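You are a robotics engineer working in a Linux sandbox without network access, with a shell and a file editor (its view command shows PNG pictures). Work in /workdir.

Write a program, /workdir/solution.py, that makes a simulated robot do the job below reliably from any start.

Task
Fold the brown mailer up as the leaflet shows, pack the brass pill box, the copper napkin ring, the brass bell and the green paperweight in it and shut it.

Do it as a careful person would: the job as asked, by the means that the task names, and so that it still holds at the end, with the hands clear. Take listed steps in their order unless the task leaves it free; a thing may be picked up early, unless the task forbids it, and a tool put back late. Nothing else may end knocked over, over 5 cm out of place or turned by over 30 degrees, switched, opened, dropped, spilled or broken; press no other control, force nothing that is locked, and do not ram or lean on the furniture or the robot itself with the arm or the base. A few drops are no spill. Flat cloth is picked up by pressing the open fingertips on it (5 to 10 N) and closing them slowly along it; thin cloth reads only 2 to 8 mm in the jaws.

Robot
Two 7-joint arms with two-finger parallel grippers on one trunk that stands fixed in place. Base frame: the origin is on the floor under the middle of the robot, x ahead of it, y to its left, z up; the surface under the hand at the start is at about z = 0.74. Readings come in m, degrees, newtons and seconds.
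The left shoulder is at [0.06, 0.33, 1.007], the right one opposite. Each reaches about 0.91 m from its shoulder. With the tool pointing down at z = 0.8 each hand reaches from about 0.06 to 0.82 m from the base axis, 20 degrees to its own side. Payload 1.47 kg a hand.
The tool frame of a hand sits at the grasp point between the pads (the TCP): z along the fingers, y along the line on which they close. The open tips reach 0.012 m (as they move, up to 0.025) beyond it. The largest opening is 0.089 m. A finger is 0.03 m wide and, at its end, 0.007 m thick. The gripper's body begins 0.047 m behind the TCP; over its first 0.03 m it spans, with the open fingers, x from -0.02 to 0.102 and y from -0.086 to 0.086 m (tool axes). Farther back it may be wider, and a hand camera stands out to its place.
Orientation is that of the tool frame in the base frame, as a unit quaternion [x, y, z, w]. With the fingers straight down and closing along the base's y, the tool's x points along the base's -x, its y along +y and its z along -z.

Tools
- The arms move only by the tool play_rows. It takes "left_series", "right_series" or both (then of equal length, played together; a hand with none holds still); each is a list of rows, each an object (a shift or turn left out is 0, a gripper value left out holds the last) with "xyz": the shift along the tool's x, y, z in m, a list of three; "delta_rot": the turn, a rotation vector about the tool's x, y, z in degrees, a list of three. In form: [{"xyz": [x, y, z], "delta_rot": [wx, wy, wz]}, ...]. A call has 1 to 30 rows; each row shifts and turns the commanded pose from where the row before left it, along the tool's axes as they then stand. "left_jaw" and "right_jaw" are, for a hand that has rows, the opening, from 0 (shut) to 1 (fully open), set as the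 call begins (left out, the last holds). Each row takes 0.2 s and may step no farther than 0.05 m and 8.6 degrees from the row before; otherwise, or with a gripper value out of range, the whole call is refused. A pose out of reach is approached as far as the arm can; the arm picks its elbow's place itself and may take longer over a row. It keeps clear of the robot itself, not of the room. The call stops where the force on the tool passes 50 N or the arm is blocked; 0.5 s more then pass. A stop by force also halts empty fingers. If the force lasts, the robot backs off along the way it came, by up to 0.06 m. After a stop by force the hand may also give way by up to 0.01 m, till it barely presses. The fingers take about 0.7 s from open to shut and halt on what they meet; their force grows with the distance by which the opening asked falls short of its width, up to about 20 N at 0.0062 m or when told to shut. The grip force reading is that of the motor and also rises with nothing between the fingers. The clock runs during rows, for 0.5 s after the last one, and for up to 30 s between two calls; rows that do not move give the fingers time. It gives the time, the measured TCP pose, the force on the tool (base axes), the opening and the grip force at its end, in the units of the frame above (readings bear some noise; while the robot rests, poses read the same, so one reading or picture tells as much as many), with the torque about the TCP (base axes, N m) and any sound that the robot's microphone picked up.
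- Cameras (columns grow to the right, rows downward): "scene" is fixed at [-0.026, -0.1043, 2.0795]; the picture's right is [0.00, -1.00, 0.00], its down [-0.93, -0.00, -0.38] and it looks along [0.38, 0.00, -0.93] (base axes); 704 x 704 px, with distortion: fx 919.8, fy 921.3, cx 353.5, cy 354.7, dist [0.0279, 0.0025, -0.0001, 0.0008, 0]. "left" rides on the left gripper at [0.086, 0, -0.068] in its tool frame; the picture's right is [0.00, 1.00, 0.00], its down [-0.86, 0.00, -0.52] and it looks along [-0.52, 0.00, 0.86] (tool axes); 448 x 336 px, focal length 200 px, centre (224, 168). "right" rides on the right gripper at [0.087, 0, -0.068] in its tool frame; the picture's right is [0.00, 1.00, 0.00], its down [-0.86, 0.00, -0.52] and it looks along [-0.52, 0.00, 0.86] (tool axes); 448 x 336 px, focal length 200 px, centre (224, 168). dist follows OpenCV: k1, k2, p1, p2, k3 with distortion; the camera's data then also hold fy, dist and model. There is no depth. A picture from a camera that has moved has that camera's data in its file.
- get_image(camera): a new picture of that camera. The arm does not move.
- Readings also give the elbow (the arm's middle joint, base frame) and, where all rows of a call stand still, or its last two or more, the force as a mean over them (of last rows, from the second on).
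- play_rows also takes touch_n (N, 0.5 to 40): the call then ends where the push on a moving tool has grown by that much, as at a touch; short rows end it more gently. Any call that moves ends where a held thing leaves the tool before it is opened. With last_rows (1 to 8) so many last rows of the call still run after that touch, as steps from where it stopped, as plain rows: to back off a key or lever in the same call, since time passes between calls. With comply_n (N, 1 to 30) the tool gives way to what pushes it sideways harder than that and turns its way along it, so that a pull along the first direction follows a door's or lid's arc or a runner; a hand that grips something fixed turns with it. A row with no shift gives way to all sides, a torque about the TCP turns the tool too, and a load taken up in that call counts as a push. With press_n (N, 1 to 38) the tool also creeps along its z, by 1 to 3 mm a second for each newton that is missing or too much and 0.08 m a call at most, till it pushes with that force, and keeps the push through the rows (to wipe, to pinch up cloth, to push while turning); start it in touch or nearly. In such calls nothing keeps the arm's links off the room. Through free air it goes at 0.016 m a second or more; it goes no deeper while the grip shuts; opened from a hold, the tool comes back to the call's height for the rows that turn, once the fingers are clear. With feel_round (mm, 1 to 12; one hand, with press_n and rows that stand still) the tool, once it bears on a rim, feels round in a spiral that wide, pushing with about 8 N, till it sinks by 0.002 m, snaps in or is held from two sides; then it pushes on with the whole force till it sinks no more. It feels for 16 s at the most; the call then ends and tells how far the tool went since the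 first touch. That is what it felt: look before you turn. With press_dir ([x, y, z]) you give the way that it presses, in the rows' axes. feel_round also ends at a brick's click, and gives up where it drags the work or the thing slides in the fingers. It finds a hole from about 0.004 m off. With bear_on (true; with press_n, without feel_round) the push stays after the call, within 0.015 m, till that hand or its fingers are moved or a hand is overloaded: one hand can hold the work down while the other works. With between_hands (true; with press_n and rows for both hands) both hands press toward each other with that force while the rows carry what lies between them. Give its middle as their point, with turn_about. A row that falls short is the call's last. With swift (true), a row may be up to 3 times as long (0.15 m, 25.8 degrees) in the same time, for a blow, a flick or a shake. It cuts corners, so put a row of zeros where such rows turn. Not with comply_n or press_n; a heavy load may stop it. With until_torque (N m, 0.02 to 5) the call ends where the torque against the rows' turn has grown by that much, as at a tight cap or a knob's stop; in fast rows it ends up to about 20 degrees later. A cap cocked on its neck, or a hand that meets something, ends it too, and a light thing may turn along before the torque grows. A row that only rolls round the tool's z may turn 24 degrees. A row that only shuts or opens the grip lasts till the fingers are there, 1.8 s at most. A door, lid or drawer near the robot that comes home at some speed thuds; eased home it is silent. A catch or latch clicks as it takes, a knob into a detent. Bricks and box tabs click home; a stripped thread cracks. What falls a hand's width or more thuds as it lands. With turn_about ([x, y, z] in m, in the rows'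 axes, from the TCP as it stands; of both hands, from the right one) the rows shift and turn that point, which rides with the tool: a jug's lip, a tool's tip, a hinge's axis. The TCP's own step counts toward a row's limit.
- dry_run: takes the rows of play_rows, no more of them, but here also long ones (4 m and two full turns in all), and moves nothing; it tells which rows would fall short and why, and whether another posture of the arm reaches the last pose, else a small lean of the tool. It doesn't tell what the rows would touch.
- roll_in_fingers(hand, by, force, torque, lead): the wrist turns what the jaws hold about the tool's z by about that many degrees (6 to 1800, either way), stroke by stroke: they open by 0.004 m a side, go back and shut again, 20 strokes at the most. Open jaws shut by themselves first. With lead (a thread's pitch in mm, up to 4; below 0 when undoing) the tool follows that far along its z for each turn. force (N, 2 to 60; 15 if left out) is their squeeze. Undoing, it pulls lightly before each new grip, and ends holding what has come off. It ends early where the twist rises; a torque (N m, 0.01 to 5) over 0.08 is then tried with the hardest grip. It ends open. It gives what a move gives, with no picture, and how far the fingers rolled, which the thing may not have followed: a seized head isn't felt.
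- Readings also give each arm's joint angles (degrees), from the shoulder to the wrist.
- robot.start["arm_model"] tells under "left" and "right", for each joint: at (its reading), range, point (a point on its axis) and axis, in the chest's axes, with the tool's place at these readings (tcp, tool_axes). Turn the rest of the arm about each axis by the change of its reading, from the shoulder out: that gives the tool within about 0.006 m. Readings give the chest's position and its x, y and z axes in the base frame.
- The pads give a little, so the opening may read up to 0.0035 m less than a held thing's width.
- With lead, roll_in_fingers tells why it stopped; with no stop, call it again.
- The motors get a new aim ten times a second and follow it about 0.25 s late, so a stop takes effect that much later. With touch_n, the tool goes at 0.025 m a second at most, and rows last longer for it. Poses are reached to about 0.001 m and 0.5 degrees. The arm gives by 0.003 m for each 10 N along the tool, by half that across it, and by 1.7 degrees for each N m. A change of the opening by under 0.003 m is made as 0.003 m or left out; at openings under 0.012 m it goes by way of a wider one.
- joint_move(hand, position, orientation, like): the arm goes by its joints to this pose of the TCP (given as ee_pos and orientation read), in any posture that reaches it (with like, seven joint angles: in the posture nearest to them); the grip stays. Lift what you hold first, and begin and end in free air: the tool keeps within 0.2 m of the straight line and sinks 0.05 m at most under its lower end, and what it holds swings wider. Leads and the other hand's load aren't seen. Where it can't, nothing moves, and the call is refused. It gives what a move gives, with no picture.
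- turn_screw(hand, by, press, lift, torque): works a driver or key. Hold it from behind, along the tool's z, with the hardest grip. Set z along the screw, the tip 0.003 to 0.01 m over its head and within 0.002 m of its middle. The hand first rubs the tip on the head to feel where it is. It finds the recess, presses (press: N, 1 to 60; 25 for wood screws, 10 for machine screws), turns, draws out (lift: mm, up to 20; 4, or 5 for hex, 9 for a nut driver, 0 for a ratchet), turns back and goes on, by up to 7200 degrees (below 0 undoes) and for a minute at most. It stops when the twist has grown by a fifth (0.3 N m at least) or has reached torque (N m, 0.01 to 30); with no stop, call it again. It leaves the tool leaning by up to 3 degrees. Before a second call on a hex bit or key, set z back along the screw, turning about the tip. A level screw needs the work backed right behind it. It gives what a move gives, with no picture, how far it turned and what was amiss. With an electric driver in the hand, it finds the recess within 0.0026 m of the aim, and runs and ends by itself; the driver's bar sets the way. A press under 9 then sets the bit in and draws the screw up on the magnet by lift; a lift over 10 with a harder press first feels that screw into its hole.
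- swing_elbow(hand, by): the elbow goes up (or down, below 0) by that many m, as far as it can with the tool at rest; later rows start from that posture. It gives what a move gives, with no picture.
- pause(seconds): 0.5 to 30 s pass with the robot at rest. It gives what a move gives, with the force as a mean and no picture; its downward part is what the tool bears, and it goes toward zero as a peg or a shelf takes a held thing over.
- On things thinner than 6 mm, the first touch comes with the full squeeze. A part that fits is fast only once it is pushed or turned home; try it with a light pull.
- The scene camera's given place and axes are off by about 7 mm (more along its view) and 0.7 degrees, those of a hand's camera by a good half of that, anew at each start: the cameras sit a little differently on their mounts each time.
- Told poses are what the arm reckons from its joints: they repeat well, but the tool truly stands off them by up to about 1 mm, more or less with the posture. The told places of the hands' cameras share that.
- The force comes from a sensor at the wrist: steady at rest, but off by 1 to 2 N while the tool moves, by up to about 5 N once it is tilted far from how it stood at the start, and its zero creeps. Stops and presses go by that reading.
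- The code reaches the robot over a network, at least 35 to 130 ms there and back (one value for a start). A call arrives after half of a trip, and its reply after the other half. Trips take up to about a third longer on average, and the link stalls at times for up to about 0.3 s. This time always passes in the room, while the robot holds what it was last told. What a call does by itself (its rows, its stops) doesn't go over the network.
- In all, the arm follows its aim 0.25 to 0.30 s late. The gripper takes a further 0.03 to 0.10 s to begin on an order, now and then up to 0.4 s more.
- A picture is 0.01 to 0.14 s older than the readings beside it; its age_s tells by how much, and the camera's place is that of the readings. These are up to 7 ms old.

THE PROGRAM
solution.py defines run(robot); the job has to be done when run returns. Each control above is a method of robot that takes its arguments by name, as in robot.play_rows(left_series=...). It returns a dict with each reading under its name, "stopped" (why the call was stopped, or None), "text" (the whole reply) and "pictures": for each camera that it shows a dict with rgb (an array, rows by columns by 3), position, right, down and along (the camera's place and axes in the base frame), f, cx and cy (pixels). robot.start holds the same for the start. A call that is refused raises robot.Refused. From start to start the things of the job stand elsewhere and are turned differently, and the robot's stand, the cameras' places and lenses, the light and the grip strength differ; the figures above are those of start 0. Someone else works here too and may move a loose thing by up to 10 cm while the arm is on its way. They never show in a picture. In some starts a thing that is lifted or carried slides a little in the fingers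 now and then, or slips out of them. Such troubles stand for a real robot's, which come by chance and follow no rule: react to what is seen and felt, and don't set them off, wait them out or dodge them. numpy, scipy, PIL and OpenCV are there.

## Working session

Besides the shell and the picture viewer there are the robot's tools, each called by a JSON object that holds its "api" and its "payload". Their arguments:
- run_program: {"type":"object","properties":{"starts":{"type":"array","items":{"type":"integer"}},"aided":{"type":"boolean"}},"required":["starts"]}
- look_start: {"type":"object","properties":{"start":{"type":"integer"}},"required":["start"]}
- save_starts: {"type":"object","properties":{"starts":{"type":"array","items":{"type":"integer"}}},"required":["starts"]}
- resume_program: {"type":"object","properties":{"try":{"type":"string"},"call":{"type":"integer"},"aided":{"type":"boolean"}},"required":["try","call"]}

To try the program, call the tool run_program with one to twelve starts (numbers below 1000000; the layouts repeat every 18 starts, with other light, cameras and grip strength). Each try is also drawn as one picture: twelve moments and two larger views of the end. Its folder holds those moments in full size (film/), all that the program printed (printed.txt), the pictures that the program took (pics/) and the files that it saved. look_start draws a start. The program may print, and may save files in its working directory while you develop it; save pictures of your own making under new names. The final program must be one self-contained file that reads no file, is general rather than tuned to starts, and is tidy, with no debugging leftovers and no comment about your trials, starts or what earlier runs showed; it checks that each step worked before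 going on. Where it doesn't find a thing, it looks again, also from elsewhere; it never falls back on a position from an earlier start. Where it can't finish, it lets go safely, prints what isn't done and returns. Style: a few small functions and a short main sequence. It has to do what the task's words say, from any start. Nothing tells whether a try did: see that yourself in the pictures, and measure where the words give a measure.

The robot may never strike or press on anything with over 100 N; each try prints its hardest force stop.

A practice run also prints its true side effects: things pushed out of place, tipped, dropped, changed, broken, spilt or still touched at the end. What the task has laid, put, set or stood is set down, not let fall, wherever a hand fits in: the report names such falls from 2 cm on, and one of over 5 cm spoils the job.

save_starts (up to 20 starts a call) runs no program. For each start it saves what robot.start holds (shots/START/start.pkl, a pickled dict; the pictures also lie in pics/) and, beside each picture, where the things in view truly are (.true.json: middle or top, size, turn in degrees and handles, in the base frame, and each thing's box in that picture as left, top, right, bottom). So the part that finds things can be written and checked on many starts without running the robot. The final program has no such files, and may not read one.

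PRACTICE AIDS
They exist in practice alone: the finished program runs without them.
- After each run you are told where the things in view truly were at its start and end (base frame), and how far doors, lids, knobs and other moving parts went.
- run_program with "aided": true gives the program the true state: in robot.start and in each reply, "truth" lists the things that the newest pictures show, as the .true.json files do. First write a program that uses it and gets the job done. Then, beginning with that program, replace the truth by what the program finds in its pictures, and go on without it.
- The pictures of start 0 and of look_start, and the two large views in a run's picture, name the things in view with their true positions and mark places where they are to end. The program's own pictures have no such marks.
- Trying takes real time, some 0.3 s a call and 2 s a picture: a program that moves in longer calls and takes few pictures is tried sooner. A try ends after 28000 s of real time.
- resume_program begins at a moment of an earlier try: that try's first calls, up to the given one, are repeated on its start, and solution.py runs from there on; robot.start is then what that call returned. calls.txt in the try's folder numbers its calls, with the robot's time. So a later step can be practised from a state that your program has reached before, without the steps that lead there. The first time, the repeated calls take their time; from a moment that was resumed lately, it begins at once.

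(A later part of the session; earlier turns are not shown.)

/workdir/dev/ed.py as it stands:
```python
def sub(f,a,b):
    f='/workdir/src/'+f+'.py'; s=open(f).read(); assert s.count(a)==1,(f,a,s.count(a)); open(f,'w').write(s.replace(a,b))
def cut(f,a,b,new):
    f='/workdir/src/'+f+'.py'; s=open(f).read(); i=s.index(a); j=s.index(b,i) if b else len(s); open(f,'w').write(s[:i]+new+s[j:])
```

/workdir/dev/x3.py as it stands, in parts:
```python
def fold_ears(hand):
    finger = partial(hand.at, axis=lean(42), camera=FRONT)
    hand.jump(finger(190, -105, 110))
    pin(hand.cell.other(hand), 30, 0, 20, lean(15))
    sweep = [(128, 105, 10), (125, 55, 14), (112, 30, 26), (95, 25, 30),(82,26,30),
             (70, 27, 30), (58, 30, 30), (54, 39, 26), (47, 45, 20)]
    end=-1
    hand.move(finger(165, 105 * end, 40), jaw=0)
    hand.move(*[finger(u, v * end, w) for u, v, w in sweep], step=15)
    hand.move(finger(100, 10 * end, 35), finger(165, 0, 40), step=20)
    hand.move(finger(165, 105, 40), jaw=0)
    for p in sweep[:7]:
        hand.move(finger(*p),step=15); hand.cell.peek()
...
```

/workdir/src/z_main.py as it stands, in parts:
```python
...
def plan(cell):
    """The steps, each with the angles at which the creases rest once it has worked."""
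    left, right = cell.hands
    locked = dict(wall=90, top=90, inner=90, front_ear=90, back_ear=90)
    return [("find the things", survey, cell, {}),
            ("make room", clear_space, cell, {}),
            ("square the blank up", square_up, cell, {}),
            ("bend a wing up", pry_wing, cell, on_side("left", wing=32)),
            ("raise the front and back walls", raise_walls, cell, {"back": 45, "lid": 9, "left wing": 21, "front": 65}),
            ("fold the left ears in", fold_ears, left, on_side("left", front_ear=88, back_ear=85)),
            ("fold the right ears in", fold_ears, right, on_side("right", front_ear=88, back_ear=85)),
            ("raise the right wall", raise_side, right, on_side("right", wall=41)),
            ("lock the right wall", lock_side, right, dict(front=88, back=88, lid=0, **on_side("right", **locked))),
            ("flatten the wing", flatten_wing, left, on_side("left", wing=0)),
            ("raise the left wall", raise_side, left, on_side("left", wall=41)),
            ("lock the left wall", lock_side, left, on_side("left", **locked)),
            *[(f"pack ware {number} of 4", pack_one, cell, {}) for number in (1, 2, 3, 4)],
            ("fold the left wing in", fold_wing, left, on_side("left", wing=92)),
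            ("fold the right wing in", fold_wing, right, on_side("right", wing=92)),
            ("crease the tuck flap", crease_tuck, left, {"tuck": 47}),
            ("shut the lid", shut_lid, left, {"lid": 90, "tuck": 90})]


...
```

View /tmp/m.png

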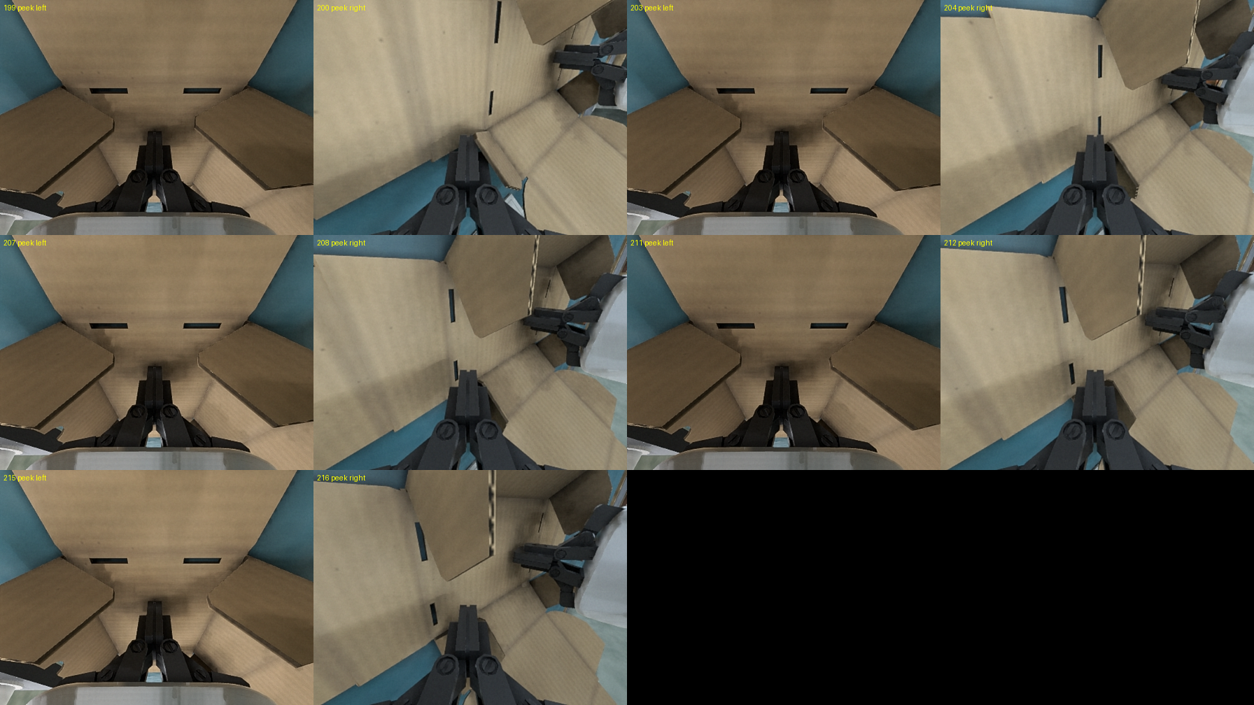

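```bash
cd /workdir && PYTHONPATH=dev python3 - <<'E'
from ed import *
sub('d_fold','''(125, 55, 14), (112, 30, 26), (95, 25, 30),''','''(125, 55, 16), (109, 42, 28), (95, 38, 30), (82, 28, 30),''')
sub('z_main','{"back": 45, "lid": 9,','{"back": 50, "lid": 6,')
E
sed -n '/^== 8/,/^== 9/p' runs/097_start42/log.txt | grep -v "look_from\|clamp_ears" | sed 's/ L \[[^|]*|//' | cut -c1-140 | head -26; sed -n '/^== 11/,/^== 12/p' runs/097_start42/log.txt | grep -v "look_from\|let_go" | sed 's/J\[[^]]*\]//g' | cut -c1-170
```

```text
== 8 lock the right wall call 265 t 393.7
  266 lock_side jm R [248.1 -0.1 111.9] F[0.2 0.2 -0.3] op88.8/0 J[-20 140 37 42 164]   
  275 lock_side  R [233.2 -0.1 31.1] F[-0.3 0.4 0.1] op39.6/0 J[-17 140 52 36 151]   
  276 lock_side  R [77.4 0.1 42.4] F[-0.7 0.7 2.9] op40.0/0 J[-88 121 81 72 175]   
  277 lock_side  L [89. 1.3 52.3] F[0.1 0.8 0.6] op30.7/0 J[-10 131 2 27 109]   
  278 lock_side  R [76.8 9.7 29.9] F[-1. -0.7 2.1] op36.4/1 J[-86 122 84 66 175]   
  279 lock_side  R [81.3 24.8 25.6] F[-1.3 0. 1.3] op28.8/1 J[-81 128 94 49 175]   
  280 lock_side  R [86.3 25. 26.2] F[-2. -1.1 1.4] op23.2/13 J[-81 130 95 49 174]   
  281 press_tabs  R [90.6 25.5 26.6] F[-1. -0.4 4. ] op15.1/14 J[-81 130 95 49 173]   
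  282 press_tabs  R [91.6 26.3 21.3] F[1. -0.9 8.4] op10.0/8 J[-80 130 95 48 173]   
  283 press_tabs  R [91.6 26.2 19.2] F[0.3 2.1 8.2] op10.0/8 J[-80 130 95 48 173]   
  284 press_tabs  R [91.4 26.3 14.4] F[0.4 -0.9 10.1] op10.0/7 J[-79 129 96 47 173]  click, click 
  285 press_tabs  R [91.5 26. 16.8] F[-0.1 0.5 -0.2] op24.4/0 J[-79 130 96 47 173]   
  286 press_tabs  R [89.9 25.1 14.3] F[0.5 0.5 -0.2] op24.4/0 J[-79 129 95 47 174]   
  287 press_tabs  R [89.2 24.8 13.4] F[-0.4 -1.9 8.8] op24.4/0 J[-79 129 96 48 174]   
  288 press_tabs  R [88.9 24.6 12.5] F[-0.6 -2.9 16.2] op24.4/0 J[-79 129 96 48 174]   
  289 press_tabs  R [88.6 24.4 11.9] F[0.5 -3. 20. ] op24.4/0 J[-79 129 96 48 174]   
  290 lock_side  R [119.4 -36.1 98.7] F[-0.3 0.2 -0.3] op24.4/0 J[-98 134 75 69 174]   REACH
  TROUBLE a pose is out of reach
  291 let_go  L [88.8 1.1 54.1] F[0.2 0.9 1.3] op30.7/0 J[-10 131 2 27 109]   
  292 let_go  L [88.8 1. 55.8] F[0.1 0.1 0.9] op44.9/0 J[-10 131 2 27 109]   
  293 let_go  L [91.6 -10.2 124.2] F[0.4 -0. -0.3] op44.9/0 J[-10 130 -1 38 111]   
  294 let_go  L [91.6 -10.7 176. ] F[0. 0.2 -0.2] op44.9/0 J[-10 126 -2 46 111]   
  295 let_go  R [119.5 -36.6 100.7] F[-0.2 0.5 -0.1] op24.4/0 J[-98 134 75 69 174]   
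  296 let_go  R [119.5 -36.9 101.6] F[-0.2 0.3 0.1] op38.4/0 J[-98 134 75 69 174]   
  297 let_go  R [119.1 -44.7 132.8] F[-0.3 0.5 -0.1] op38.4/0 J[-103 134 70 72 175]   REACH
== 11 lock the left wall call 333 t 497.5
  334 lock_side jm L [248.5 0.3 111.7] F[-0.2 -0.6 0.4] op88.3/0    
  335 grab_front jm R [38.9 -66.6 142.7] F[0.3 0.5 -0.3] op88.3/0    
  336 grab_front  R [36.4 -61.5 35.7] F[0.1 0.7 -0.6] op64.3/0    
  337 grab_front  R [35.1 -61.4 31.3] F[-0.1 0.1 -0.5] op2.9/21    
  338 lock_side  R [34. -59.7 31.2] F[1.1 -1. 4.9] op2.9/21    
  339 lock_side  L [233.4 0.2 31.7] F[-0.8 -0.3 0.3] op40.0/0    
  340 lock_side  L [77.1 0.1 41.4] F[-0.3 0.2 3.3] op40.0/1    
  341 lock_side  L [77.5 9.2 28.3] F[-1.2 -0.4 1.9] op36.4/2    
  342 lock_side  L [81.1 24.9 25.9] F[-1.7 -0.6 1.4] op28.1/1    
  343 lock_side  L [84.7 24.7 26.4] F[-2. -0. 0.1] op22.8/15    
  344 press_tabs  L [88.1 25. 26.7] F[-2.9 -0.5 3.2] op17.3/15    
  345 press_tabs  L [88. 25.5 25.5] F[-2.2 -5.4 20.6] op17.3/16    
  346 press_tabs  L [88. 25.5 25.4] F[-1.6 -0.8 14. ] op17.3/15    
  347 press_tabs  L [88.3 25.6 24.9] F[-1.8 -0.9 21.1] op17.3/15    
  348 press_tabs  L [89.1 25.9 18.8] F[1.9 1.3 12.6] op14.4/16    
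  349 press_tabs  L [91.1 25. 12.4] F[-1.7 3.7 26.8] op9.6/6   click, click 
  350 press_tabs  L [91.4 24.6 14.4] F[0.1 0.7 0. ] op24.0/0    
  351 press_tabs  L [90.1 25.3 14.6] F[0.1 0.6 -0.2] op24.0/0    
  352 press_tabs  L [89.9 26.6 12.3] F[-2.5 3.1 14.1] op24.0/0    
  353 press_tabs  L [89.8 25.7 10.8] F[-6.3 5.5 33.9] op24.0/0    
  354 press_tabs  L [96.6 17.9 9.4] F[0.3 -5.2 16.4] op24.0/0  stopped in row 1 (left hand): the force on the tool passed its limit at 60   
  TROUBLE stopped in row 1 (left hand): the force on the tool passed its limit at 60 N (the readings are from after the stop); the commanded pose is now the measured one
  SEE [502.4  29.9 740. ] -95.5 err [0.1 0.4] -0.5 tilt 0 q825/835 cov0.000 fw=89/89 bw=90/ lfe=90/90 lbe=90/ llw=0/-4 low=92/90 lwt=91/95 liw=90/ rfe=90/90 rbe=90/90 row
== 12 pack ware 1 of 4 call 367 t 546.9
```

```bash
cd /workdir && wc -l src/*.py && cat src/a_motion.py src/e_pack.py src/z_main.py
```

```text
  260 src/a_motion.py
  186 src/b_vision.py
  162 src/c_cell.py
  211 src/d_fold.py
  120 src/e_pack.py
   97 src/z_main.py
 1036 total
"""Fold the mailer, pack the four wares in it and shut it.

Lengths are in mm, angles in degrees and forces in N.  The mailer's frame has its origin on the
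table under the middle of its floor, u to the right, v toward the lid and w up.  A hand's places
are given in that frame, mirrored for the left hand, so that +u is always the hand's own side.
"""
import re
from collections import namedtuple
from contextlib import suppress
from functools import partial

import cv2
import numpy as np
from scipy import ndimage
from scipy.optimize import least_squares
from scipy.spatial.transform import Rotation

OUT, BACK, UP = np.eye(3)
IN, FRONT = -OUT, -BACK
WIDEST = 88.8
WARES = 4
Pose = namedtuple("Pose", "p R")


class Trouble(Exception):
    """A step did not go as it should."""


def sin(angle):
    return np.sin(np.radians(angle))


def cos(angle):
    return np.cos(np.radians(angle))


def heading(vector):
    return np.degrees(np.arctan2(vector[1], vector[0]))


def wrap(angle):
    return (angle + 180) % 360 - 180


def norm(vector):
    return np.linalg.norm(vector, axis=-1)


def turn(rotvec):
    return cv2.Rodrigues(np.radians(np.asarray(rotvec, float)))[0]


def turn_between(a, b):
    return Rotation.from_matrix(a.T @ b).as_rotvec(degrees=True)


def lean(out=0, back=0):
    """Direction from the fingertips to the wrist of a hand that leans outward and backward."""
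    return np.array([sin(out) / cos(out), sin(back) / cos(back), 1])


def tool_axes(axis, camera):
    z = -axis / norm(axis)
    y = np.cross(z, camera) / norm(np.cross(z, camera))
    return np.column_stack([np.cross(y, z), y, z])


def tip_length(opening):
    """How far the fingertips reach beyond the TCP; they swing on links of 55 mm."""
    return np.sqrt(55 ** 2 - (opening / 2 - 9) ** 2) - 30


def raised(pose, height):
    return Pose(pose.p + height * UP, pose.R)


# ---------------------------------------------------------------------------------------- motion

class Hand:
    """One arm, with the pose that it was last sent to."""

    def __init__(self, cell, name):
        self.cell, self.name = cell, name
        self.side = 1 if name == "right" else -1
        self.mirror = np.array([self.side, 1, 1])
        self.shoulder = np.array([60, -330 * self.side, 0])
        self.mount = np.zeros(7)
        self.aim, self.asked, self.loaded = self.measured(), WIDEST, False

    def measured(self):
        reply = self.cell.reply
        return Pose(np.array(reply[self.name + "_ee_pos"]) * 1000,
                    Rotation.from_quat(reply[self.name + "_orientation"]).as_matrix())

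    def force(self):
        return np.array(self.cell.reply[self.name + "_ft_force"])

    def opening(self):
        return self.cell.reply[self.name + "_opening"] * 1000

    def at(self, u, v, w, axis=UP, camera=OUT, opening=0, pad=None, corner=0):
        """The pose that puts the fingertips, or the tip of the pad on the side `pad`, at (u, v, w)."""
        origin, axes = self.cell.mailer.frame()
        axes = axes * self.mirror
        R = tool_axes(axes @ axis, axes @ camera)
        across = 0 if pad is None else np.sign(R[:, 1] @ axes @ pad) * opening / 2
        return Pose(origin + axes @ (u, v, w) - R @ (corner, across, tip_length(opening)), R)

    def over(self, place, roll, tilt=0, opening=0):
        """The pose with the fingertips at a place in the base frame, leaning toward the camera.

        At roll 0 the camera is on the side away from the shoulder; at 90 it is on the outer side.
        """
        camera = turn((heading(place - self.shoulder) - self.side * roll) * UP)[:, 0]
        R = tool_axes(cos(tilt) * UP + sin(tilt) * camera, camera)
        return Pose(place - tip_length(opening) * R[:, 2], R)

    def tilt_and_roll(self, pose):
        pivot = np.cross(pose.R[:, 2], UP)
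        tilt = pivot / max(norm(pivot), 1e-9) * np.degrees(np.arccos(np.clip(-pose.R[2, 2], -1, 1)))
        camera = turn(-tilt) @ pose.R[:, 0]
        return np.r_[tilt, self.side * wrap(heading(pose.p - self.shoulder) - heading(camera))]

    def swing(self, goal):
        """A way to the goal on which the wrist does not roll past the end of its range."""
        a, b = (np.r_[pose.p, self.tilt_and_roll(pose)] for pose in (self.aim, goal))
        count = int(max(norm((b - a)[:3]) / 35, (norm((b - a)[3:]) + norm((b - a)[:2]) / 10) / 7)) + 2
        return [Pose(x[:3], turn(x[3:6]) @ self.over(x[:3], x[6]).R) for x in np.linspace(a, b, count)[1:]]

    def posture(self, pose):
        """Joint angles that reach the pose with the elbow up and the wrist bent the usual way."""
        model = {key: np.array(value) for key, value in self.cell.reply["arm_model"][self.name].items()}
        goal = pose.p / 1000 - self.cell.reply["chest position"]

        def miss(angles):
            p, R = model["tcp"], model["tool_axes"].T
            for point, axis, change in reversed(list(zip(model["point"], model["axis"], angles - model["at"]))):
                joint = turn(axis * change)
                p, R = point + joint @ (p - point), joint @ R
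            return np.r_[3 * (p - goal), (R - pose.R).ravel(), (angles[2] + 12) / 3000]

        low, high = model["range"].T + [[6], [-6]]
        low[5] = 10
        tries = [least_squares(miss, [30, 10, -12, 120, 0, 60, roll], bounds=(low, high)) for roll in (-120, 0, 120)]
        return min(tries, key=lambda result: result.cost).x

    def jump(self, pose):
        """Go to a pose in free air by the joints; where they find no way, come near by rows first."""
        go = partial(self.cell.call, "joint_move", hand=self.name, position=list(pose.p / 1000),
                     orientation=list(Rotation.from_matrix(pose.R).as_quat()), like=list(self.posture(pose)))
        try:
            stopped = go()["stopped"]
        except Trouble:
            with suppress(Trouble):
                self.move(*self.swing(raised(pose, 80)))
            stopped = go()["stopped"]
        self.aim = self.measured() if stopped else pose
        if stopped:
            raise Trouble(stopped)

    def stand_by(self, roll):
        self.jump(self.over(np.array([450, -300 * self.side, self.cell.mailer.origin[2] + 220]), roll))

    def move(self, *poses, **options):
        return self.cell.move({self: poses}, **options)

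    def shift(self, offset, **options):
        return self.move(Pose(self.aim.p + offset, self.aim.R), **options)

    def jaw(self, opening):
        self.move(*[self.aim] * 3, jaw=opening)

    def pinch(self, what):
        """Shut the fingers on one thickness of card."""
        self.jaw(0)
        if not 1.5 < self.opening() < 7:
            raise Trouble(f"the {what} is not between the fingers")

    def look(self):
        return View(self, self.cell.call("get_image", camera=self.name)["pictures"][self.name])

    def bear(self, *forces):
        """Push down with each of these forces in turn, easing off what pushes sideways."""
        for force in forces:
            self.shift(np.clip((self.force() - force * UP) * 0.34, -6, 6))


def rows_through(starts, paths, step):
    """Cut the hands' paths, which have equally many poses, into rows that run side by side."""
    rows = []
    for goals in zip(*paths):
        turns = [turn_between(a.R, b.R) for a, b in zip(starts, goals)]
        far = max(norm(b.p - a.p) for a, b in zip(starts, goals))
        count = int(max(far / step, norm(turns).max() / 8.2) - 1e-6) + 1
        rows += [[Pose(a.p + (b.p - a.p) * t, a.R @ turn(by * t)) for a, b, by in zip(starts, goals, turns)]
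                 for t in np.arange(1, count + 1) / count]
        starts = goals
    return rows


class Arms:
    """The robot and its newest readings."""

    def __init__(self, robot):
        self.robot, self.reply, self.heard = robot, dict(robot.start), ""
        self.hands = self.left, self.right = Hand(self, "left"), Hand(self, "right")

    def call(self, control, **arguments):
        try:
            reply = getattr(self.robot, control)(**arguments)
        except self.robot.Refused as refusal:
            raise Trouble(str(refusal)) from None
        self.reply.update(reply)
        self.heard += str(reply.get("heard") or "")
        return reply

    def other(self, hand):
        return self.right if hand is self.left else self.left

    def both(self, path, **options):
        return self.move({hand: path(hand) for hand in self.hands}, **options)

    def move(self, paths, step=40, jaw=None, touch=None):
        """Move the hands through their poses; True if a touch that was asked for ended the move."""
        hands = list(paths)
        rows = rows_through([hand.aim for hand in hands], paths.values(), step)
        extra = {} if touch is None else {"touch_n": touch}
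        for hand in hands if jaw is not None else ():
            hand.asked, extra[hand.name + "_jaw"] = jaw, min(jaw / WIDEST, 1)
        while rows:
            reply = self.play(hands, rows[:30], extra)
            stopped = reply["stopped"] or ""
            for hand in hands:
                if hand.loaded and ("left the tool" in stopped or hand.opening() < hand.asked + 2):
                    hand.loaded = False
                    raise Trouble("a ware slipped out of the fingers")
            if "as was asked" in stopped:
                return True
            if "left the tool" in stopped:
                rest = rows[min(int(re.search(r"\d+|$", stopped)[0] or 30), len(rows)) - 1:]
                rows = rows_through([hand.aim for hand in hands], zip(*rest), 45)
            elif stopped:
                raise Trouble(stopped)
            elif any(norm(hand.aim.p - goal.p) > 6 for hand, goal in zip(hands, rows[:30][-1])):
                raise Trouble("a pose is out of reach")
            else:
                rows = rows_through([hand.aim for hand in hands], zip(*rows[30:]), 45)
        return False

    def play(self, hands, rows, extra):
        series = {}
        for hand, poses in zip(hands, zip(*rows)):
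            series[hand.name + "_series"] = [
                {"xyz": list(a.R.T @ (b.p - a.p) / 1000), "delta_rot": list(turn_between(a.R, b.R))}
                for a, b in zip((hand.aim, *poses), poses)]
        reply = self.call("play_rows", **series, **extra)
        for hand, goal in zip(hands, rows[-1]):
            short = "out of reach" in reply["text"] and norm(hand.measured().p - goal.p) > 3
            hand.aim = hand.measured() if reply["stopped"] or short else goal
        return reply


# -------------------------------------------------------------------------- packing and shutting

def carry_in(cell, ware):
    """Carry a ware over the side wall and set it down on a free part of the floor."""
    hand = cell.left if ware[1] > cell.mailer.origin[1] else cell.right
    u, v = min([(u, v) for u in (31, -31, 40, -40, 0) for v in (27.5, -20)],
               key=lambda place: max(0.15, cell.taken[norm((FLOOR * hand.mirror)[:, :2] - place) < 22].mean()))
    if norm(ware - cell.mailer.origin) < 220:
        slide_to(cell, cell.bench + (0, ware[1] + 230 * hand.side, 0))
    grip_height = pick(hand, ware)

    def carried(u, v, w):
        return hand.at(u, v, w + grip_height, lean(0, -13), FRONT, hand.opening())

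    hand.move(*hand.swing(carried(200, -30, 35)))
    hand.move(carried(140, -20, 72), carried(u, v / 2 - 5, 72), carried(u, v, 45))
    put(hand, carried(u, v, CARD))
    hand.move(carried(u, v / 2 - 5, 72), hand.at(0, 15, 130, lean(0, -8), FRONT, 50), jaw=50)
    hand.look()
    hand.move(carried(150, -40, 130))


def pack_one(cell):
    """Pack the next ware and see that it is in the box; if it is lost, move the box, which may hide it."""
    if len(cell.wares) + cell.packed == WARES:
        bring_back(cell)
        cell.wares.sort(key=lambda ware: (norm(ware - cell.bench) > 280, ware[0]))
        carry_in(cell, cell.wares.pop(0))
    cell.locate(cell.mailer)
    taken = np.any([covered(view, cell.mailer) for view in cell.views], axis=0)
    if taken.mean() < cell.taken.mean() + 0.015:
        slide_to(cell, cell.bench + (0, -90 if cell.mailer.origin[1] > 0 else 90, 0))
        raise Trouble("the ware is not in the box")
    cell.packed, cell.taken = cell.packed + 1, taken


def fold_wing(hand):
    """Sweep the wing forward, then squeeze it flat on the lid so that it stays folded in."""
    holder = hand.cell.other(hand)
    on_flap = partial(holder.at, axis=lean(60), camera=UP, opening=CARD)

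    def hook(fold, opening=50, away=0):
        u, v = 81.5 + 38 * cos(fold) + 2 * sin(fold), 61 - 38 * sin(fold) + 2 * cos(fold) + 6 * (fold < 90)
        return hand.at(u + away, v, 140, lean(60), UP, opening, FRONT, corner=15)

    holder.jump(on_flap(130, 61, 240))
    hand.jump(hook(-15, away=60))
    holder.move(on_flap(48, 61, 198), jaw=70, step=15)
    holder.pinch("tuck flap")
    hand.move(hand.aim, *[hook(fold) for fold in range(-15, 116, 10)], jaw=50, step=15)
    for fold in 130, 145, 160, 175, 150, 125:
        opening = 38 * sin(fold) + 4.5
        hand.move(hook(fold, opening), jaw=opening)
    hand.move(hook(100, opening), hook(100, opening, 90), step=15)
    holder.jaw(30)
    holder.move(on_flap(130, 61, 240))


def on_tuck(lid, fold, depth):
    """A point on the middle line of the tuck flap, with the lid open by an angle, and the way the flap points."""
    way = np.array([0, -cos(lid - fold), sin(lid - fold)])
    return (0, 59 - 114.6 * cos(lid), 59.5 + 114.6 * sin(lid)) + depth * way, way


def hold_wall(hand):
    """Hold the mailer down by the outer edge of a side wall, clear of the lid."""
    fingers = partial(hand.at, axis=lean(25), opening=60)
    hand.jump(fingers(190, 0, 170))
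    hand.move(fingers(125, 0, 100), fingers(102, 0, 66), fingers(102, 0, 60), fingers(102, 0, 55), jaw=60)
    hand.bear(14, 18)


def crease_tuck(hand):
    """Take the tuck flap by its end and bend it forward."""
    def grip(fold, away=0):
        point, way = on_tuck(89, fold, 24)
        axis = cos(25) * OUT + sin(25) * way
        return hand.at(*(point + 48 * OUT + away * axis), axis, -way, CARD)

    rest = hand.cell.mailer.folds["tuck"]
    hand.jump(grip(rest, 110))
    hold_wall(hand.cell.other(hand))
    hand.move(grip(rest, 70), grip(rest), jaw=40, step=20)
    hand.pinch("tuck flap")
    hand.move(*[grip(fold) for fold in (*np.linspace(rest, 96, 13), *range(88, 47, -8))])
    hand.jaw(20)
    hand.move(grip(48, 110))
    unpin(hand.cell.other(hand))


def shut_lid(hand):
    """Bring the lid down between the fingers, steer the tuck flap behind the front wall and press it home."""
    def astride(lid, fold, tilt, opening, depth):
        point, way = on_tuck(lid, fold, depth)
        point += 1.5 * np.cross(way, OUT) + 0.3 * np.clip(lid - fold + 10, 0, 20) * BACK
        return hand.at(*point, lean(0, -tilt), OUT, opening, FRONT)

    hand.jump(hand.at(150, 20, 260, lean(20)))
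    hold_wall(hand.cell.other(hand))
    hand.move(raised(astride(89, 45, 0, 50, 38), 35), jaw=50)
    curl = (89, 45), (83, 55), (77, 66), (75, 80), (73, 95), (70, 110)
    hand.move(*[astride(lid, fold, 0, 50, 38) for lid, fold in curl], step=6)
    hand.cell.peek()
    for lid in 60, 50, 40, 30, 22:
        tilt = 30 - lid / 2
        opening = 33 / sin(lid + tilt)
        hand.move(astride(lid, 118, tilt, opening, 35), jaw=opening, step=12)
    hand.cell.peek()
    hand.move(astride(15, 112, 20, 52, 32), jaw=52, step=6)
    rear_pad = partial(hand.at, opening=72, pad=BACK)
    hand.move(rear_pad(0, 0, 76), jaw=72)
    hand.cell.peek()
    level = rear_pad(0, -3, 59.5)
    hand.move(raised(level, 10), level, step=3)
    hand.shift((level.p - hand.measured().p) * UP)
    hand.cell.peek()
    hand.move(raised(level, 10), raised(level, 70), step=10)
    unpin(hand.cell.other(hand))


# --------------------------------------------------------------------------------- main sequence

def on_side(side, **folds):
    return {f"{side} {name.replace('_', ' ')}": angle for name, angle in folds.items()}


def plan(cell):
    """The steps, each with the angles at which the creases rest once it has worked."""
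    left, right = cell.hands
    locked = dict(wall=90, top=90, inner=90, front_ear=90, back_ear=90)
    return [("find the things", survey, cell, {}),
            ("make room", clear_space, cell, {}),
            ("square the blank up", square_up, cell, {}),
            ("bend a wing up", pry_wing, cell, on_side("left", wing=32)),
            ("raise the front and back walls", raise_walls, cell, {"back": 50, "lid": 6, "left wing": 21, "front": 65}),
            ("fold the left ears in", fold_ears, left, on_side("left", front_ear=88, back_ear=85)),
            ("fold the right ears in", fold_ears, right, on_side("right", front_ear=88, back_ear=85)),
            ("raise the right wall", raise_side, right, on_side("right", wall=41)),
            ("lock the right wall", lock_side, right, dict(front=88, back=88, lid=0, **on_side("right", **locked))),
            ("flatten the wing", flatten_wing, left, on_side("left", wing=0)),
            ("raise the left wall", raise_side, left, on_side("left", wall=41)),
            ("lock the left wall", lock_side, left, on_side("left", **locked)),
            *[(f"pack ware {number} of 4", pack_one, cell, {}) for number in (1, 2, 3, 4)],
            ("fold the left wing in", fold_wing, left, on_side("left", wing=92)),
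            ("fold the right wing in", fold_wing, right, on_side("right", wing=92)),
            ("crease the tuck flap", crease_tuck, left, {"tuck": 47}),
            ("shut the lid", shut_lid, left, {"lid": 90, "tuck": 90})]


def let_go(cell):
    """Set down what is carried, open the fingers and draw both hands back."""
    for hand in cell.hands:
        hand.aim = hand.measured()
        with suppress(Trouble):
            if hand.loaded:
                hand.shift(-150 * UP, touch=3)
        hand.loaded = False
        with suppress(Trouble):
            hand.shift(-2 * hand.aim.R[:, 2])
            hand.jaw(hand.opening() + 14)
            hand.shift(-70 * hand.aim.R[:, 2], step=20)
            hand.shift(max(0, cell.mailer.origin[2] + 200 - hand.aim.p[2]) * UP, step=20)


def outcomes(mailer, folds):
    """How a step may have left its creases: folded, as they were, in part, ajar, or all but the first or last."""
    yield mailer.folded(folds)
    if folds:
        yield mailer
        yield mailer.folded({name: mailer.folds[name] or 0.55 * angle for name, angle in folds.items()})
    if folds.get("lid") == 90:
        yield mailer.folded({**folds, "lid": 72})
    if len(folds) > 1:
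        yield mailer.folded(dict(list(folds.items())[1:]))
        yield mailer.folded(dict(list(folds.items())[:-1]))


def attempt(cell, step, subject, folds):
    """Do a step and see that it worked; try again if it did not."""
    before = cell.mailer.folds
    due = {name: angle - before[name] for name, angle in folds.items() if abs(angle - before[name]) > 15}
    for again in range(6):
        trouble = None
        try:
            if again:
                cell.list_wares(cell.look_around())
            if folds:
                clear_space(cell)
                bring_back(cell)
            step(subject)
        except Trouble as error:
            trouble = error
            let_go(cell)
        cell.locate(*outcomes(cell.mailer, folds))
        missing = {name: (folds[name] - cell.mailer.folds[name]) / due[name] for name in due}
        short = [name for name in due if missing[name] > (0.07 if name == "lid" else 0.35)]
        if not (short if folds else trouble):
            cell.mailer = cell.mailer.folded({**before, **folds})
            return
        trouble = trouble or Trouble("not folded far enough: " + ", ".join(short))
        print(f"{step.__name__}: {trouble}")
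    raise trouble


def run(robot):
    cell = Cell(robot)
    steps = plan(cell)
    for index, (_, step, subject, folds) in enumerate(steps):
        try:
            attempt(cell, step, subject, folds)
        except Trouble as trouble:
            let_go(cell)
            print(f"Stopped ({trouble}). Not done:", "; ".join(name for name, *_ in steps[index:]))
            return
    print("The mailer is folded, packed and shut.")
```

```bash
cd /workdir && cat src/b_vision.py src/c_cell.py
```

```text
# ---------------------------------------------------------------------------------------- vision

def both_halves(*points):
    return [*points, *[(-u, v) for u, v in points[::-1]]]


def blank_panels():
    """For each panel: its parent, the way it points from its crease, the crease's place, its outline."""
    panels = {"floor": (None, BACK, 0, both_halves((93.2, -59), (93.2, 59))),
              "front": ("floor", FRONT, 59, both_halves((90, -59), (90, -116.5))),
              "back": ("floor", BACK, 59, both_halves((90, 59), (90, 117))),
              "lid": ("back", BACK, 117, both_halves((81.5, 117), (81.5, 231.6))),
              "tuck": ("lid", BACK, 231.6, both_halves((77, 231.6), (77, 266), (71, 277), (59, 282.7)))}
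    flaps = {"front ear": ("front", 90, [(90, -61), (144.7, -62), (144.7, -99.5), (119.5, -113), (90, -114.5)]),
             "back ear": ("back", 90, [(90, 61), (144.7, 62), (144.7, 99.5), (119.5, 113), (90, 114.5)]),
             "wing": ("lid", 81.5, [(81.5, 118), (98, 124.5), (113, 139), (130.6, 167), (130.6, 208), (81.5, 225)]),
             "wall": ("floor", 93.2, [(93.2, -60.5), (151.2, -60.5), (151.2, 60.5), (93.2, 60.5)]),
             "top": ("{} wall", 151.2, [(151.2, -56), (158.2, -56), (158.2, 56), (151.2, 56)]),
             "inner": ("{} top", 158.2, [(158.2, -56), (214.7, -53.3), (214.7, 53.3), (158.2, 56)])}
    for side, sign in (("left", -1), ("right", 1)):
        for name, (parent, crease, outline) in flaps.items():
            panels[f"{side} {name}"] = (parent.format(side), sign * OUT, crease, np.multiply(outline, (sign, 1)))
    return panels


PANELS = blank_panels()
CARD = 3
SLABS = [np.c_[np.tile(np.resize(panel[3], (8, 2)), (2, 1)), np.repeat((0, CARD), 8)] for panel in PANELS.values()]


class Mailer:
    """Where the mailer stands and how far each of its creases is folded."""

    def __init__(self, x, y, z, yaw, *folds):
        self.origin, self.yaw = np.array([x, y, z], float), yaw
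        self.folds = dict(zip(PANELS, folds or np.zeros(len(PANELS))))

    def numbers(self):
        return np.r_[self.origin, self.yaw, list(self.folds.values())]

    def folded(self, folds):
        return Mailer(*self.origin, self.yaw, *{**self.folds, **folds}.values())

    def frame(self):
        return self.origin, turn(self.yaw * UP)

    def slabs(self):
        """The corners of all panels in the base frame."""
        poses = {None: Pose(*self.frame())}
        for name, (parent, way, crease, _) in PANELS.items():
            (p, R), hinge = poses[parent], crease * way + CARD / 2 * UP
            folded = R @ turn(self.folds[name] * np.array([way[1], -way[0], 0]))
            poses[name] = Pose(p + (R - folded) @ hinge, folded)
        return np.array([poses[name].p + slab @ poses[name].R.T for name, slab in zip(PANELS, SLABS)])


def balanced(rgb):
    """A picture's three layers, with the camera's colour cast taken out by the teal of the table."""
    red, green, blue = cv2.split(cv2.GaussianBlur(np.float32(rgb), (0, 0), 0.7) + 1)
    teal = (green > 1.13 * red) & (blue > 1.05 * red)
    return red * np.median(np.r_[(blue / red)[teal] / 1.58, 1]), green, blue


class View:
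    """A hand camera's picture, sorted into warm card and cool table, and the border between them."""

    def __init__(self, hand, picture):
        self.hand, self.place = hand, np.array(picture["position"]) * 1000
        self.axes = np.column_stack([picture[axis] for axis in ("right", "down", "along")])
        self.focus, self.centre = picture["f"], (picture["cx"] - 0.5, picture["cy"] - 0.5)
        self.colours = red, _, blue = balanced(picture["rgb"])
        warmth = (red - blue) / (red + blue + 20)
        self.card = ndimage.binary_opening(warmth > 0.07, np.ones((4, 4)))
        usual = np.median(np.r_[(blue - red)[warmth < -0.1], 40])
        self.table = ndimage.binary_opening((warmth < -0.05) & (blue - red > 0.27 * usual), np.ones((3, 3)))
        self.border = self.find_border(red - blue)

    def find_border(self, shade):
        level = shade - (ndimage.maximum_filter(shade, 5) + ndimage.minimum_filter(shade, 5)) / 2
        slope = np.dstack(np.gradient(shade))
        on = ndimage.maximum_filter(self.card, 5) & ndimage.maximum_filter(self.table, 5)
        on &= abs(level) < norm(slope) / 2
        return (np.argwhere(on) - slope[on] * (level[on] / norm(slope[on]) ** 2)[:, None])[:, ::-1]

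    def project(self, points):
        shift, tilt, zoom = np.split(self.hand.mount, (3, 6))
        seen = ((points - self.place) @ self.axes - shift) @ turn(tilt)
        return seen[..., :2] / np.maximum(seen[..., 2:], 10) * (1 + zoom) * self.focus + self.centre

    def read(self, layer, points):
        """The values of a layer of the picture at these points; 0 for those out of view."""
        column, row = np.moveaxis(np.rint(self.project(points)).astype(int) + 1, -1, 0)
        return np.pad(layer, 1)[row.clip(0, layer.shape[0] + 1), column.clip(0, layer.shape[1] + 1)]

    def outside(self, slabs, pixels):
        """How far each pixel lies outside the outline of the slabs."""
        corners = self.project(slabs)
        edges = np.diff(corners[:, :9], axis=1)
        axes = np.hstack([edges[:, :2], edges[..., ::-1] * (1, -1)])
        axes /= norm(axes)[..., None]
        spans, along = axes @ corners.swapaxes(1, 2), axes @ pixels.T
        low, high = spans.min(2, keepdims=True), spans.max(2, keepdims=True)
        return np.maximum(along - high, low - along).max(1).min(0)


def search(mailer, views, shift, spin):
    """The place, within this shift and spin, at which the mailer covers most card and least table."""
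    slabs = mailer.slabs() - mailer.origin
    points = np.unique((0.8 * slabs[:, :8] + 0.2 * slabs.mean(1, keepdims=True)).reshape(-1, 3), axis=0)
    shifts = np.mgrid[-shift:shift + 1:10, -shift:shift + 1:10, :1].reshape(3, -1).T + mailer.origin
    spins = np.arange(-spin, spin + 1, 6)
    scores = [sum(view.read(1 * view.card - view.table, shifts[:, None] + points @ turn(by * UP).T).sum(1)
                  for view in views) for by in spins]
    best_spin, best_shift = np.unravel_index(np.argmax(scores), np.shape(scores))
    return Mailer(*shifts[best_shift], mailer.yaw + spins[best_spin], *mailer.folds.values())


def fit(mailer, views, hands=()):
    """Match the mailer's outline to the borders seen; the mounts of these hands' cameras are found too."""
    guess = np.r_[mailer.numbers(), np.zeros(7 * len(hands))]
    scale = np.r_[30, 30, 0, 10, [8 * (fold != 0) for fold in mailer.folds.values()],
                  [3, 3, 3, 0.3, 0.3, 0.3, 0.006] * len(hands)]
    steps = np.diag(scale)[scale > 0]

    def unpack(x):
        numbers, *mounts = np.split(guess + x @ steps, 4 + len(PANELS) + 7 * np.arange(len(hands)))
        for hand, mount in zip(hands, mounts):
            hand.mount = mount
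        return Mailer(*numbers)

    def gaps(x):
        slabs = unpack(x).slabs()
        return np.concatenate([view.outside(slabs, view.border[::3]) for view in views])

    x, free = np.zeros(len(steps)), np.eye(len(steps))
    for reach in (10, 10, 8, 6, 5, 4, 3, 2, 2, 1, 1, 1):
        gap = gaps(x)
        slopes = np.array([gaps(x + nudge) - gap for nudge in free / 100]) * 100
        weighted = slopes / (1 + (gap / reach) ** 2) ** 2 / reach
        x -= np.linalg.solve(weighted @ slopes.T + free, weighted @ gap + x)
    return unpack(x)


def support(mailer, views, reach=1.2):
    """How many pixels of border lie on the mailer's outline."""
    return sum(np.sum(abs(view.outside(mailer.slabs(), view.border)) < reach) for view in views)


GRID = np.moveaxis(np.mgrid[150:1000:2, -650:650:2, :1], 0, -1)[:, :, 0]


def opened(mask, width):
    """The mask on the grid without the parts that are narrower than the width."""
    disc = cv2.getStructuringElement(cv2.MORPH_ELLIPSE, (width // 2 | 1,) * 2)
    return cv2.morphologyEx(np.uint8(mask), cv2.MORPH_OPEN, disc)


def bare(view, mailer, height=0):
    """The places of the grid at which nothing but the table or the mailer is seen."""
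    layer = np.uint8(view.table)
    for corners in view.project(mailer.slabs()):
        cv2.fillConvexPoly(layer, cv2.convexHull(np.int32(corners.round())), 1)
    return opened(1 - view.read(layer, GRID + (mailer.origin[2] + height) * UP), 6) == 0


def wares_in(view, mailer):
    """Where round things of a ware's size stand on the table."""
    gaps = ndimage.label(bare(view, mailer, 11))[0]
    solid = (gaps == 0) | (np.bincount(gaps.ravel())[gaps] < 300)
    _, blobs, sizes, _ = cv2.connectedComponentsWithStats(opened(solid, 26))
    return [GRID[blobs == blob].mean(0) + mailer.origin[2] * UP
            for blob, size in enumerate(sizes) if size[4] > 220 and max(size[2:4]) < 40 and min(size[:2]) > 0]


FLOOR = np.mgrid[-70:71:2, -52:53:2, 12:13].reshape(3, -1).T


def covered(view, mailer):
    """The places on the box's floor that are much darker than plain card or of another tint."""
    origin, axes = mailer.frame()
    colours = np.column_stack([view.read(layer, origin + FLOOR @ axes.T) + 1 for layer in view.colours])
    light = colours.sum(1)
    tints = colours / light[:, None]
    return (norm(tints - np.median(tints, 0)) > 0.06) | (light < 0.5 * np.percentile(light, 60))


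class Cell(Arms):
    """The robot with what it knows of the table, the mailer and the wares."""

    def __init__(self, robot):
        super().__init__(robot)
        self.mailer = Mailer(500, 0, 740, -90)
        self.wares, self.packed, self.taken = [], 0, np.zeros(len(FLOOR), bool)
        self.views = self.clearance = self.bench = None

    def look_from(self, middle, apart, height, roll, tilt=0):
        """A view from each hand, from either side of a place on the table."""
        self.both(lambda hand: [hand.aim], jaw=WIDEST)
        for hand in self.hands:
            place = np.r_[middle, self.mailer.origin[2]] + (0, -apart * hand.side, height)
            hand.jump(hand.over(place, roll, tilt))
        return [hand.look() for hand in self.hands]

    def look_around(self):
        stations = (420, 210, 270, -135), (460, 260, 280, -70), (480, 200, 270, 15), (450, 230, 260, 105)
        return [view for x, *station in stations for view in self.look_from((x, 0), *station)]

    def locate(self, *guesses):
        """Stand back and find the mailer anew, from the first guess that fits best; look all round if none fits."""
        middle = np.clip(self.mailer.origin[:2] - (60, 0), (250, -230), (560, 230))
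        of_lid = self.look_from(middle, 170, 350, 100, 25) if self.packed == WARES else []
        views = self.views = of_lid + self.look_from(middle, 190, 210, 110)
        for shift, spin in (40, 18), (160, 90):
            placed = [fit(search(guess, views[-2:], shift, spin), views).folded(guess.folds) for guess in guesses]
            scores = {mailer: support(mailer, views) for mailer in (fit(guess, views) for guess in placed)}
            best = next(mailer for mailer in scores if scores[mailer] >= 0.99 * max(scores.values()))
            if scores[best] > max(150, 0.6 * support(best, views, 12)):
                self.mailer = best.folded({name: 0 for name, fold in best.folds.items() if abs(fold) < 6})
                return
            views = self.look_around()
        raise Trouble("the mailer is not to be made out")

    def list_wares(self, views):
        """Note where the wares that are still to be packed stand, going by the nearest view of each."""
        sightings = [(norm(ware - view.place), ware) for view in views for ware in wares_in(view, self.mailer)]
        wares = []
        for _, ware in sorted(sightings, key=lambda sighting: sighting[0]):
            if all(norm(ware - known) > 35 for known in wares):
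                wares.append(ware)
        wares.sort(key=lambda ware: -sum(norm(ware - seen) < 35 for _, seen in sightings))
        self.wares = wares[:WARES - self.packed]


# ----------------------------------------------------------------------------------- making room

def survey(cell):
    """Find the blank, the wares, the free table and a place on it to work at."""
    views = cell.look_around()
    cell.mailer = fit(search(cell.mailer, views[-2:], 200, 180), views, cell.hands)
    table = opened(~np.any([bare(view, cell.mailer) for view in views], axis=0), 80) == 0
    cell.clearance = 2 * ndimage.distance_transform_edt(table)
    blank = np.zeros((321, 321), np.float32)
    for *_, outline in PANELS.values():
        cv2.fillConvexPoly(blank, np.int32(np.clip(outline, (-300, -80), 300) / 2 + 160), 1)
    cost = cv2.filter2D(np.float32(cell.clearance < 16), -1, blank) + norm(GRID - (450, 0, 0))
    cell.bench = GRID.reshape(-1, 3)[cost.argmin()] + cell.mailer.origin[2] * UP
    cell.list_wares(views)
    if len(cell.wares) < WARES:
        raise Trouble("not all of the wares are in sight")


def sight(hand, place):
    """Look straight down at a place, if need be from higher up, and return where the nearest ware stands."""
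    outward = (place - hand.shoulder) * (1, 1, 0)
    within_reach = place - outward * max(0, 1 - 735 / norm(outward))
    for height in 150, 240:
        above = hand.over(within_reach + height * UP, -135 if norm(outward) < 620 else -40)
        hand.move(*hand.swing(Pose(above.p - 70 * above.R[:, 0], above.R)), jaw=WIDEST)
        near = [ware for ware in wares_in(hand.look(), hand.cell.mailer) if norm(ware - place) < 130]
        if near:
            return min(near, key=lambda ware: norm(ware - place))
    raise Trouble("a ware is not where it was")


def pick(hand, place):
    """Lift the ware that stands at about this place; returns the height at which it is gripped.

    Drums are taken by their sides, the bell by its knob, and what has fallen over as it lies.
    """
    grips = [(8, 35.5, 39, 48), (26, 0, 7, 48)]
    hand.stand_by(-90)
    for _ in range(5):
        expected, place = place, sight(hand, place)
        if norm(place - expected) > 15:
            continue
        tilt = np.interp(norm((place - hand.shoulder)[:2]), (700, 790), (13, 35))
        grip = hand.over(place + 15 * (sin(tilt) - sin(13)) * UP, -135, tilt, 42)
        hand.move(*hand.swing(raised(grip, 100)), raised(grip, 48), jaw=76)
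        still_there = any(norm(ware - place) < 22 for ware in wares_in(hand.look(), hand.cell.mailer))
        if still_there and not hand.move(raised(grip, 8), touch=6):
            for height, squeeze, least, most in grips:
                hand.move(raised(grip, height))
                hand.jaw(squeeze)
                if least < hand.opening() < most:
                    hand.loaded = True
                    hand.shift(40 * UP)
                    return height
                hand.jaw(60)
            grips = [*grips[:2], (7, 0, 7, 50)]
        hand.move(raised(grip, 70), jaw=76, step=15)
    raise Trouble("a ware could not be picked up")


def put(hand, pose):
    """Set the held ware down and let go of it."""
    hand.move(raised(pose, 25))
    hand.move(raised(pose, -3), touch=3)
    hand.loaded = False
    hand.jaw(max(hand.opening() + 7, 30))
    hand.move(raised(pose, 50))


def clear_space(cell):
    """Set aside the wares that stand where the blank or the hands will pass."""
    def distance(places):
        return np.minimum(norm(places - cell.bench), norm(places - cell.mailer.origin))

    places = GRID.reshape(-1, 3) + cell.bench[2] * UP
    places = places[(cell.clearance.ravel() > 60) & (distance(places) > 340) & (abs(places[:, 1]) > 350)]
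    in_the_way = [ware for ware in cell.wares if distance(ware) < 318 or abs(ware[1]) < 280]
    for ware in in_the_way:
        hand = cell.left if ware[1] > 0 else cell.right
        free = np.all([norm(places - other) > 100 for other in cell.wares if other is not ware], axis=0)
        spots = places[free & (abs(norm((places - hand.shoulder)[:, :2]) - 460) < 150)]
        if not len(spots):
            raise Trouble("there is no room to set a ware aside")
        spot = spots[norm(spots - ware).argmin()]
        down = hand.over(spot + pick(hand, ware) * UP, -135, 13, 42)
        hand.move(*hand.swing(raised(down, 40)))
        put(hand, down)
        hand.move(raised(down, 150))
        ware[:] = spot
    if in_the_way:
        cell.locate(cell.mailer)


def square_up(cell):
    """Slide the blank to the working place with a fingertip of each hand, its lid away from the robot."""
    for _ in range(12):
        origin, axes = cell.mailer.frame()
        middle = origin + 15 * axes[:, 1]
        shift, spin = cell.bench + (15, 0, 0) - middle, wrap(-90 - cell.mailer.yaw)
        if norm(shift) < 20 and abs(spin) < 7:
            return
        spin = np.clip(1.3 * spin, -50, 50) * (norm(shift) < 50)
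        shift[0] -= abs(spin) / 4

        def tip(hand, part, height):
            outward = turn((part - 0.5) * spin * UP) @ (0, -hand.side, 0)
            return Pose(middle + part * shift + 106 * outward + (height + tip_length(0)) * UP, tool_axes(UP, outward))

        cell.both(lambda hand: [tip(hand, 0, height) for height in (60, 20, 8, 4, 0.5)], jaw=0)
        cell.both(lambda hand: [tip(hand, part, 0.5) for part in np.linspace(0.1, 1, 10)], step=12)
        cell.both(lambda hand: [tip(hand, 1, height) for height in (6, 100)])
        cell.locate(Mailer(*(origin + shift), cell.mailer.yaw + 0.7 * spin).folded(cell.mailer.folds))
    raise Trouble("the blank does not slide to the working place")
```

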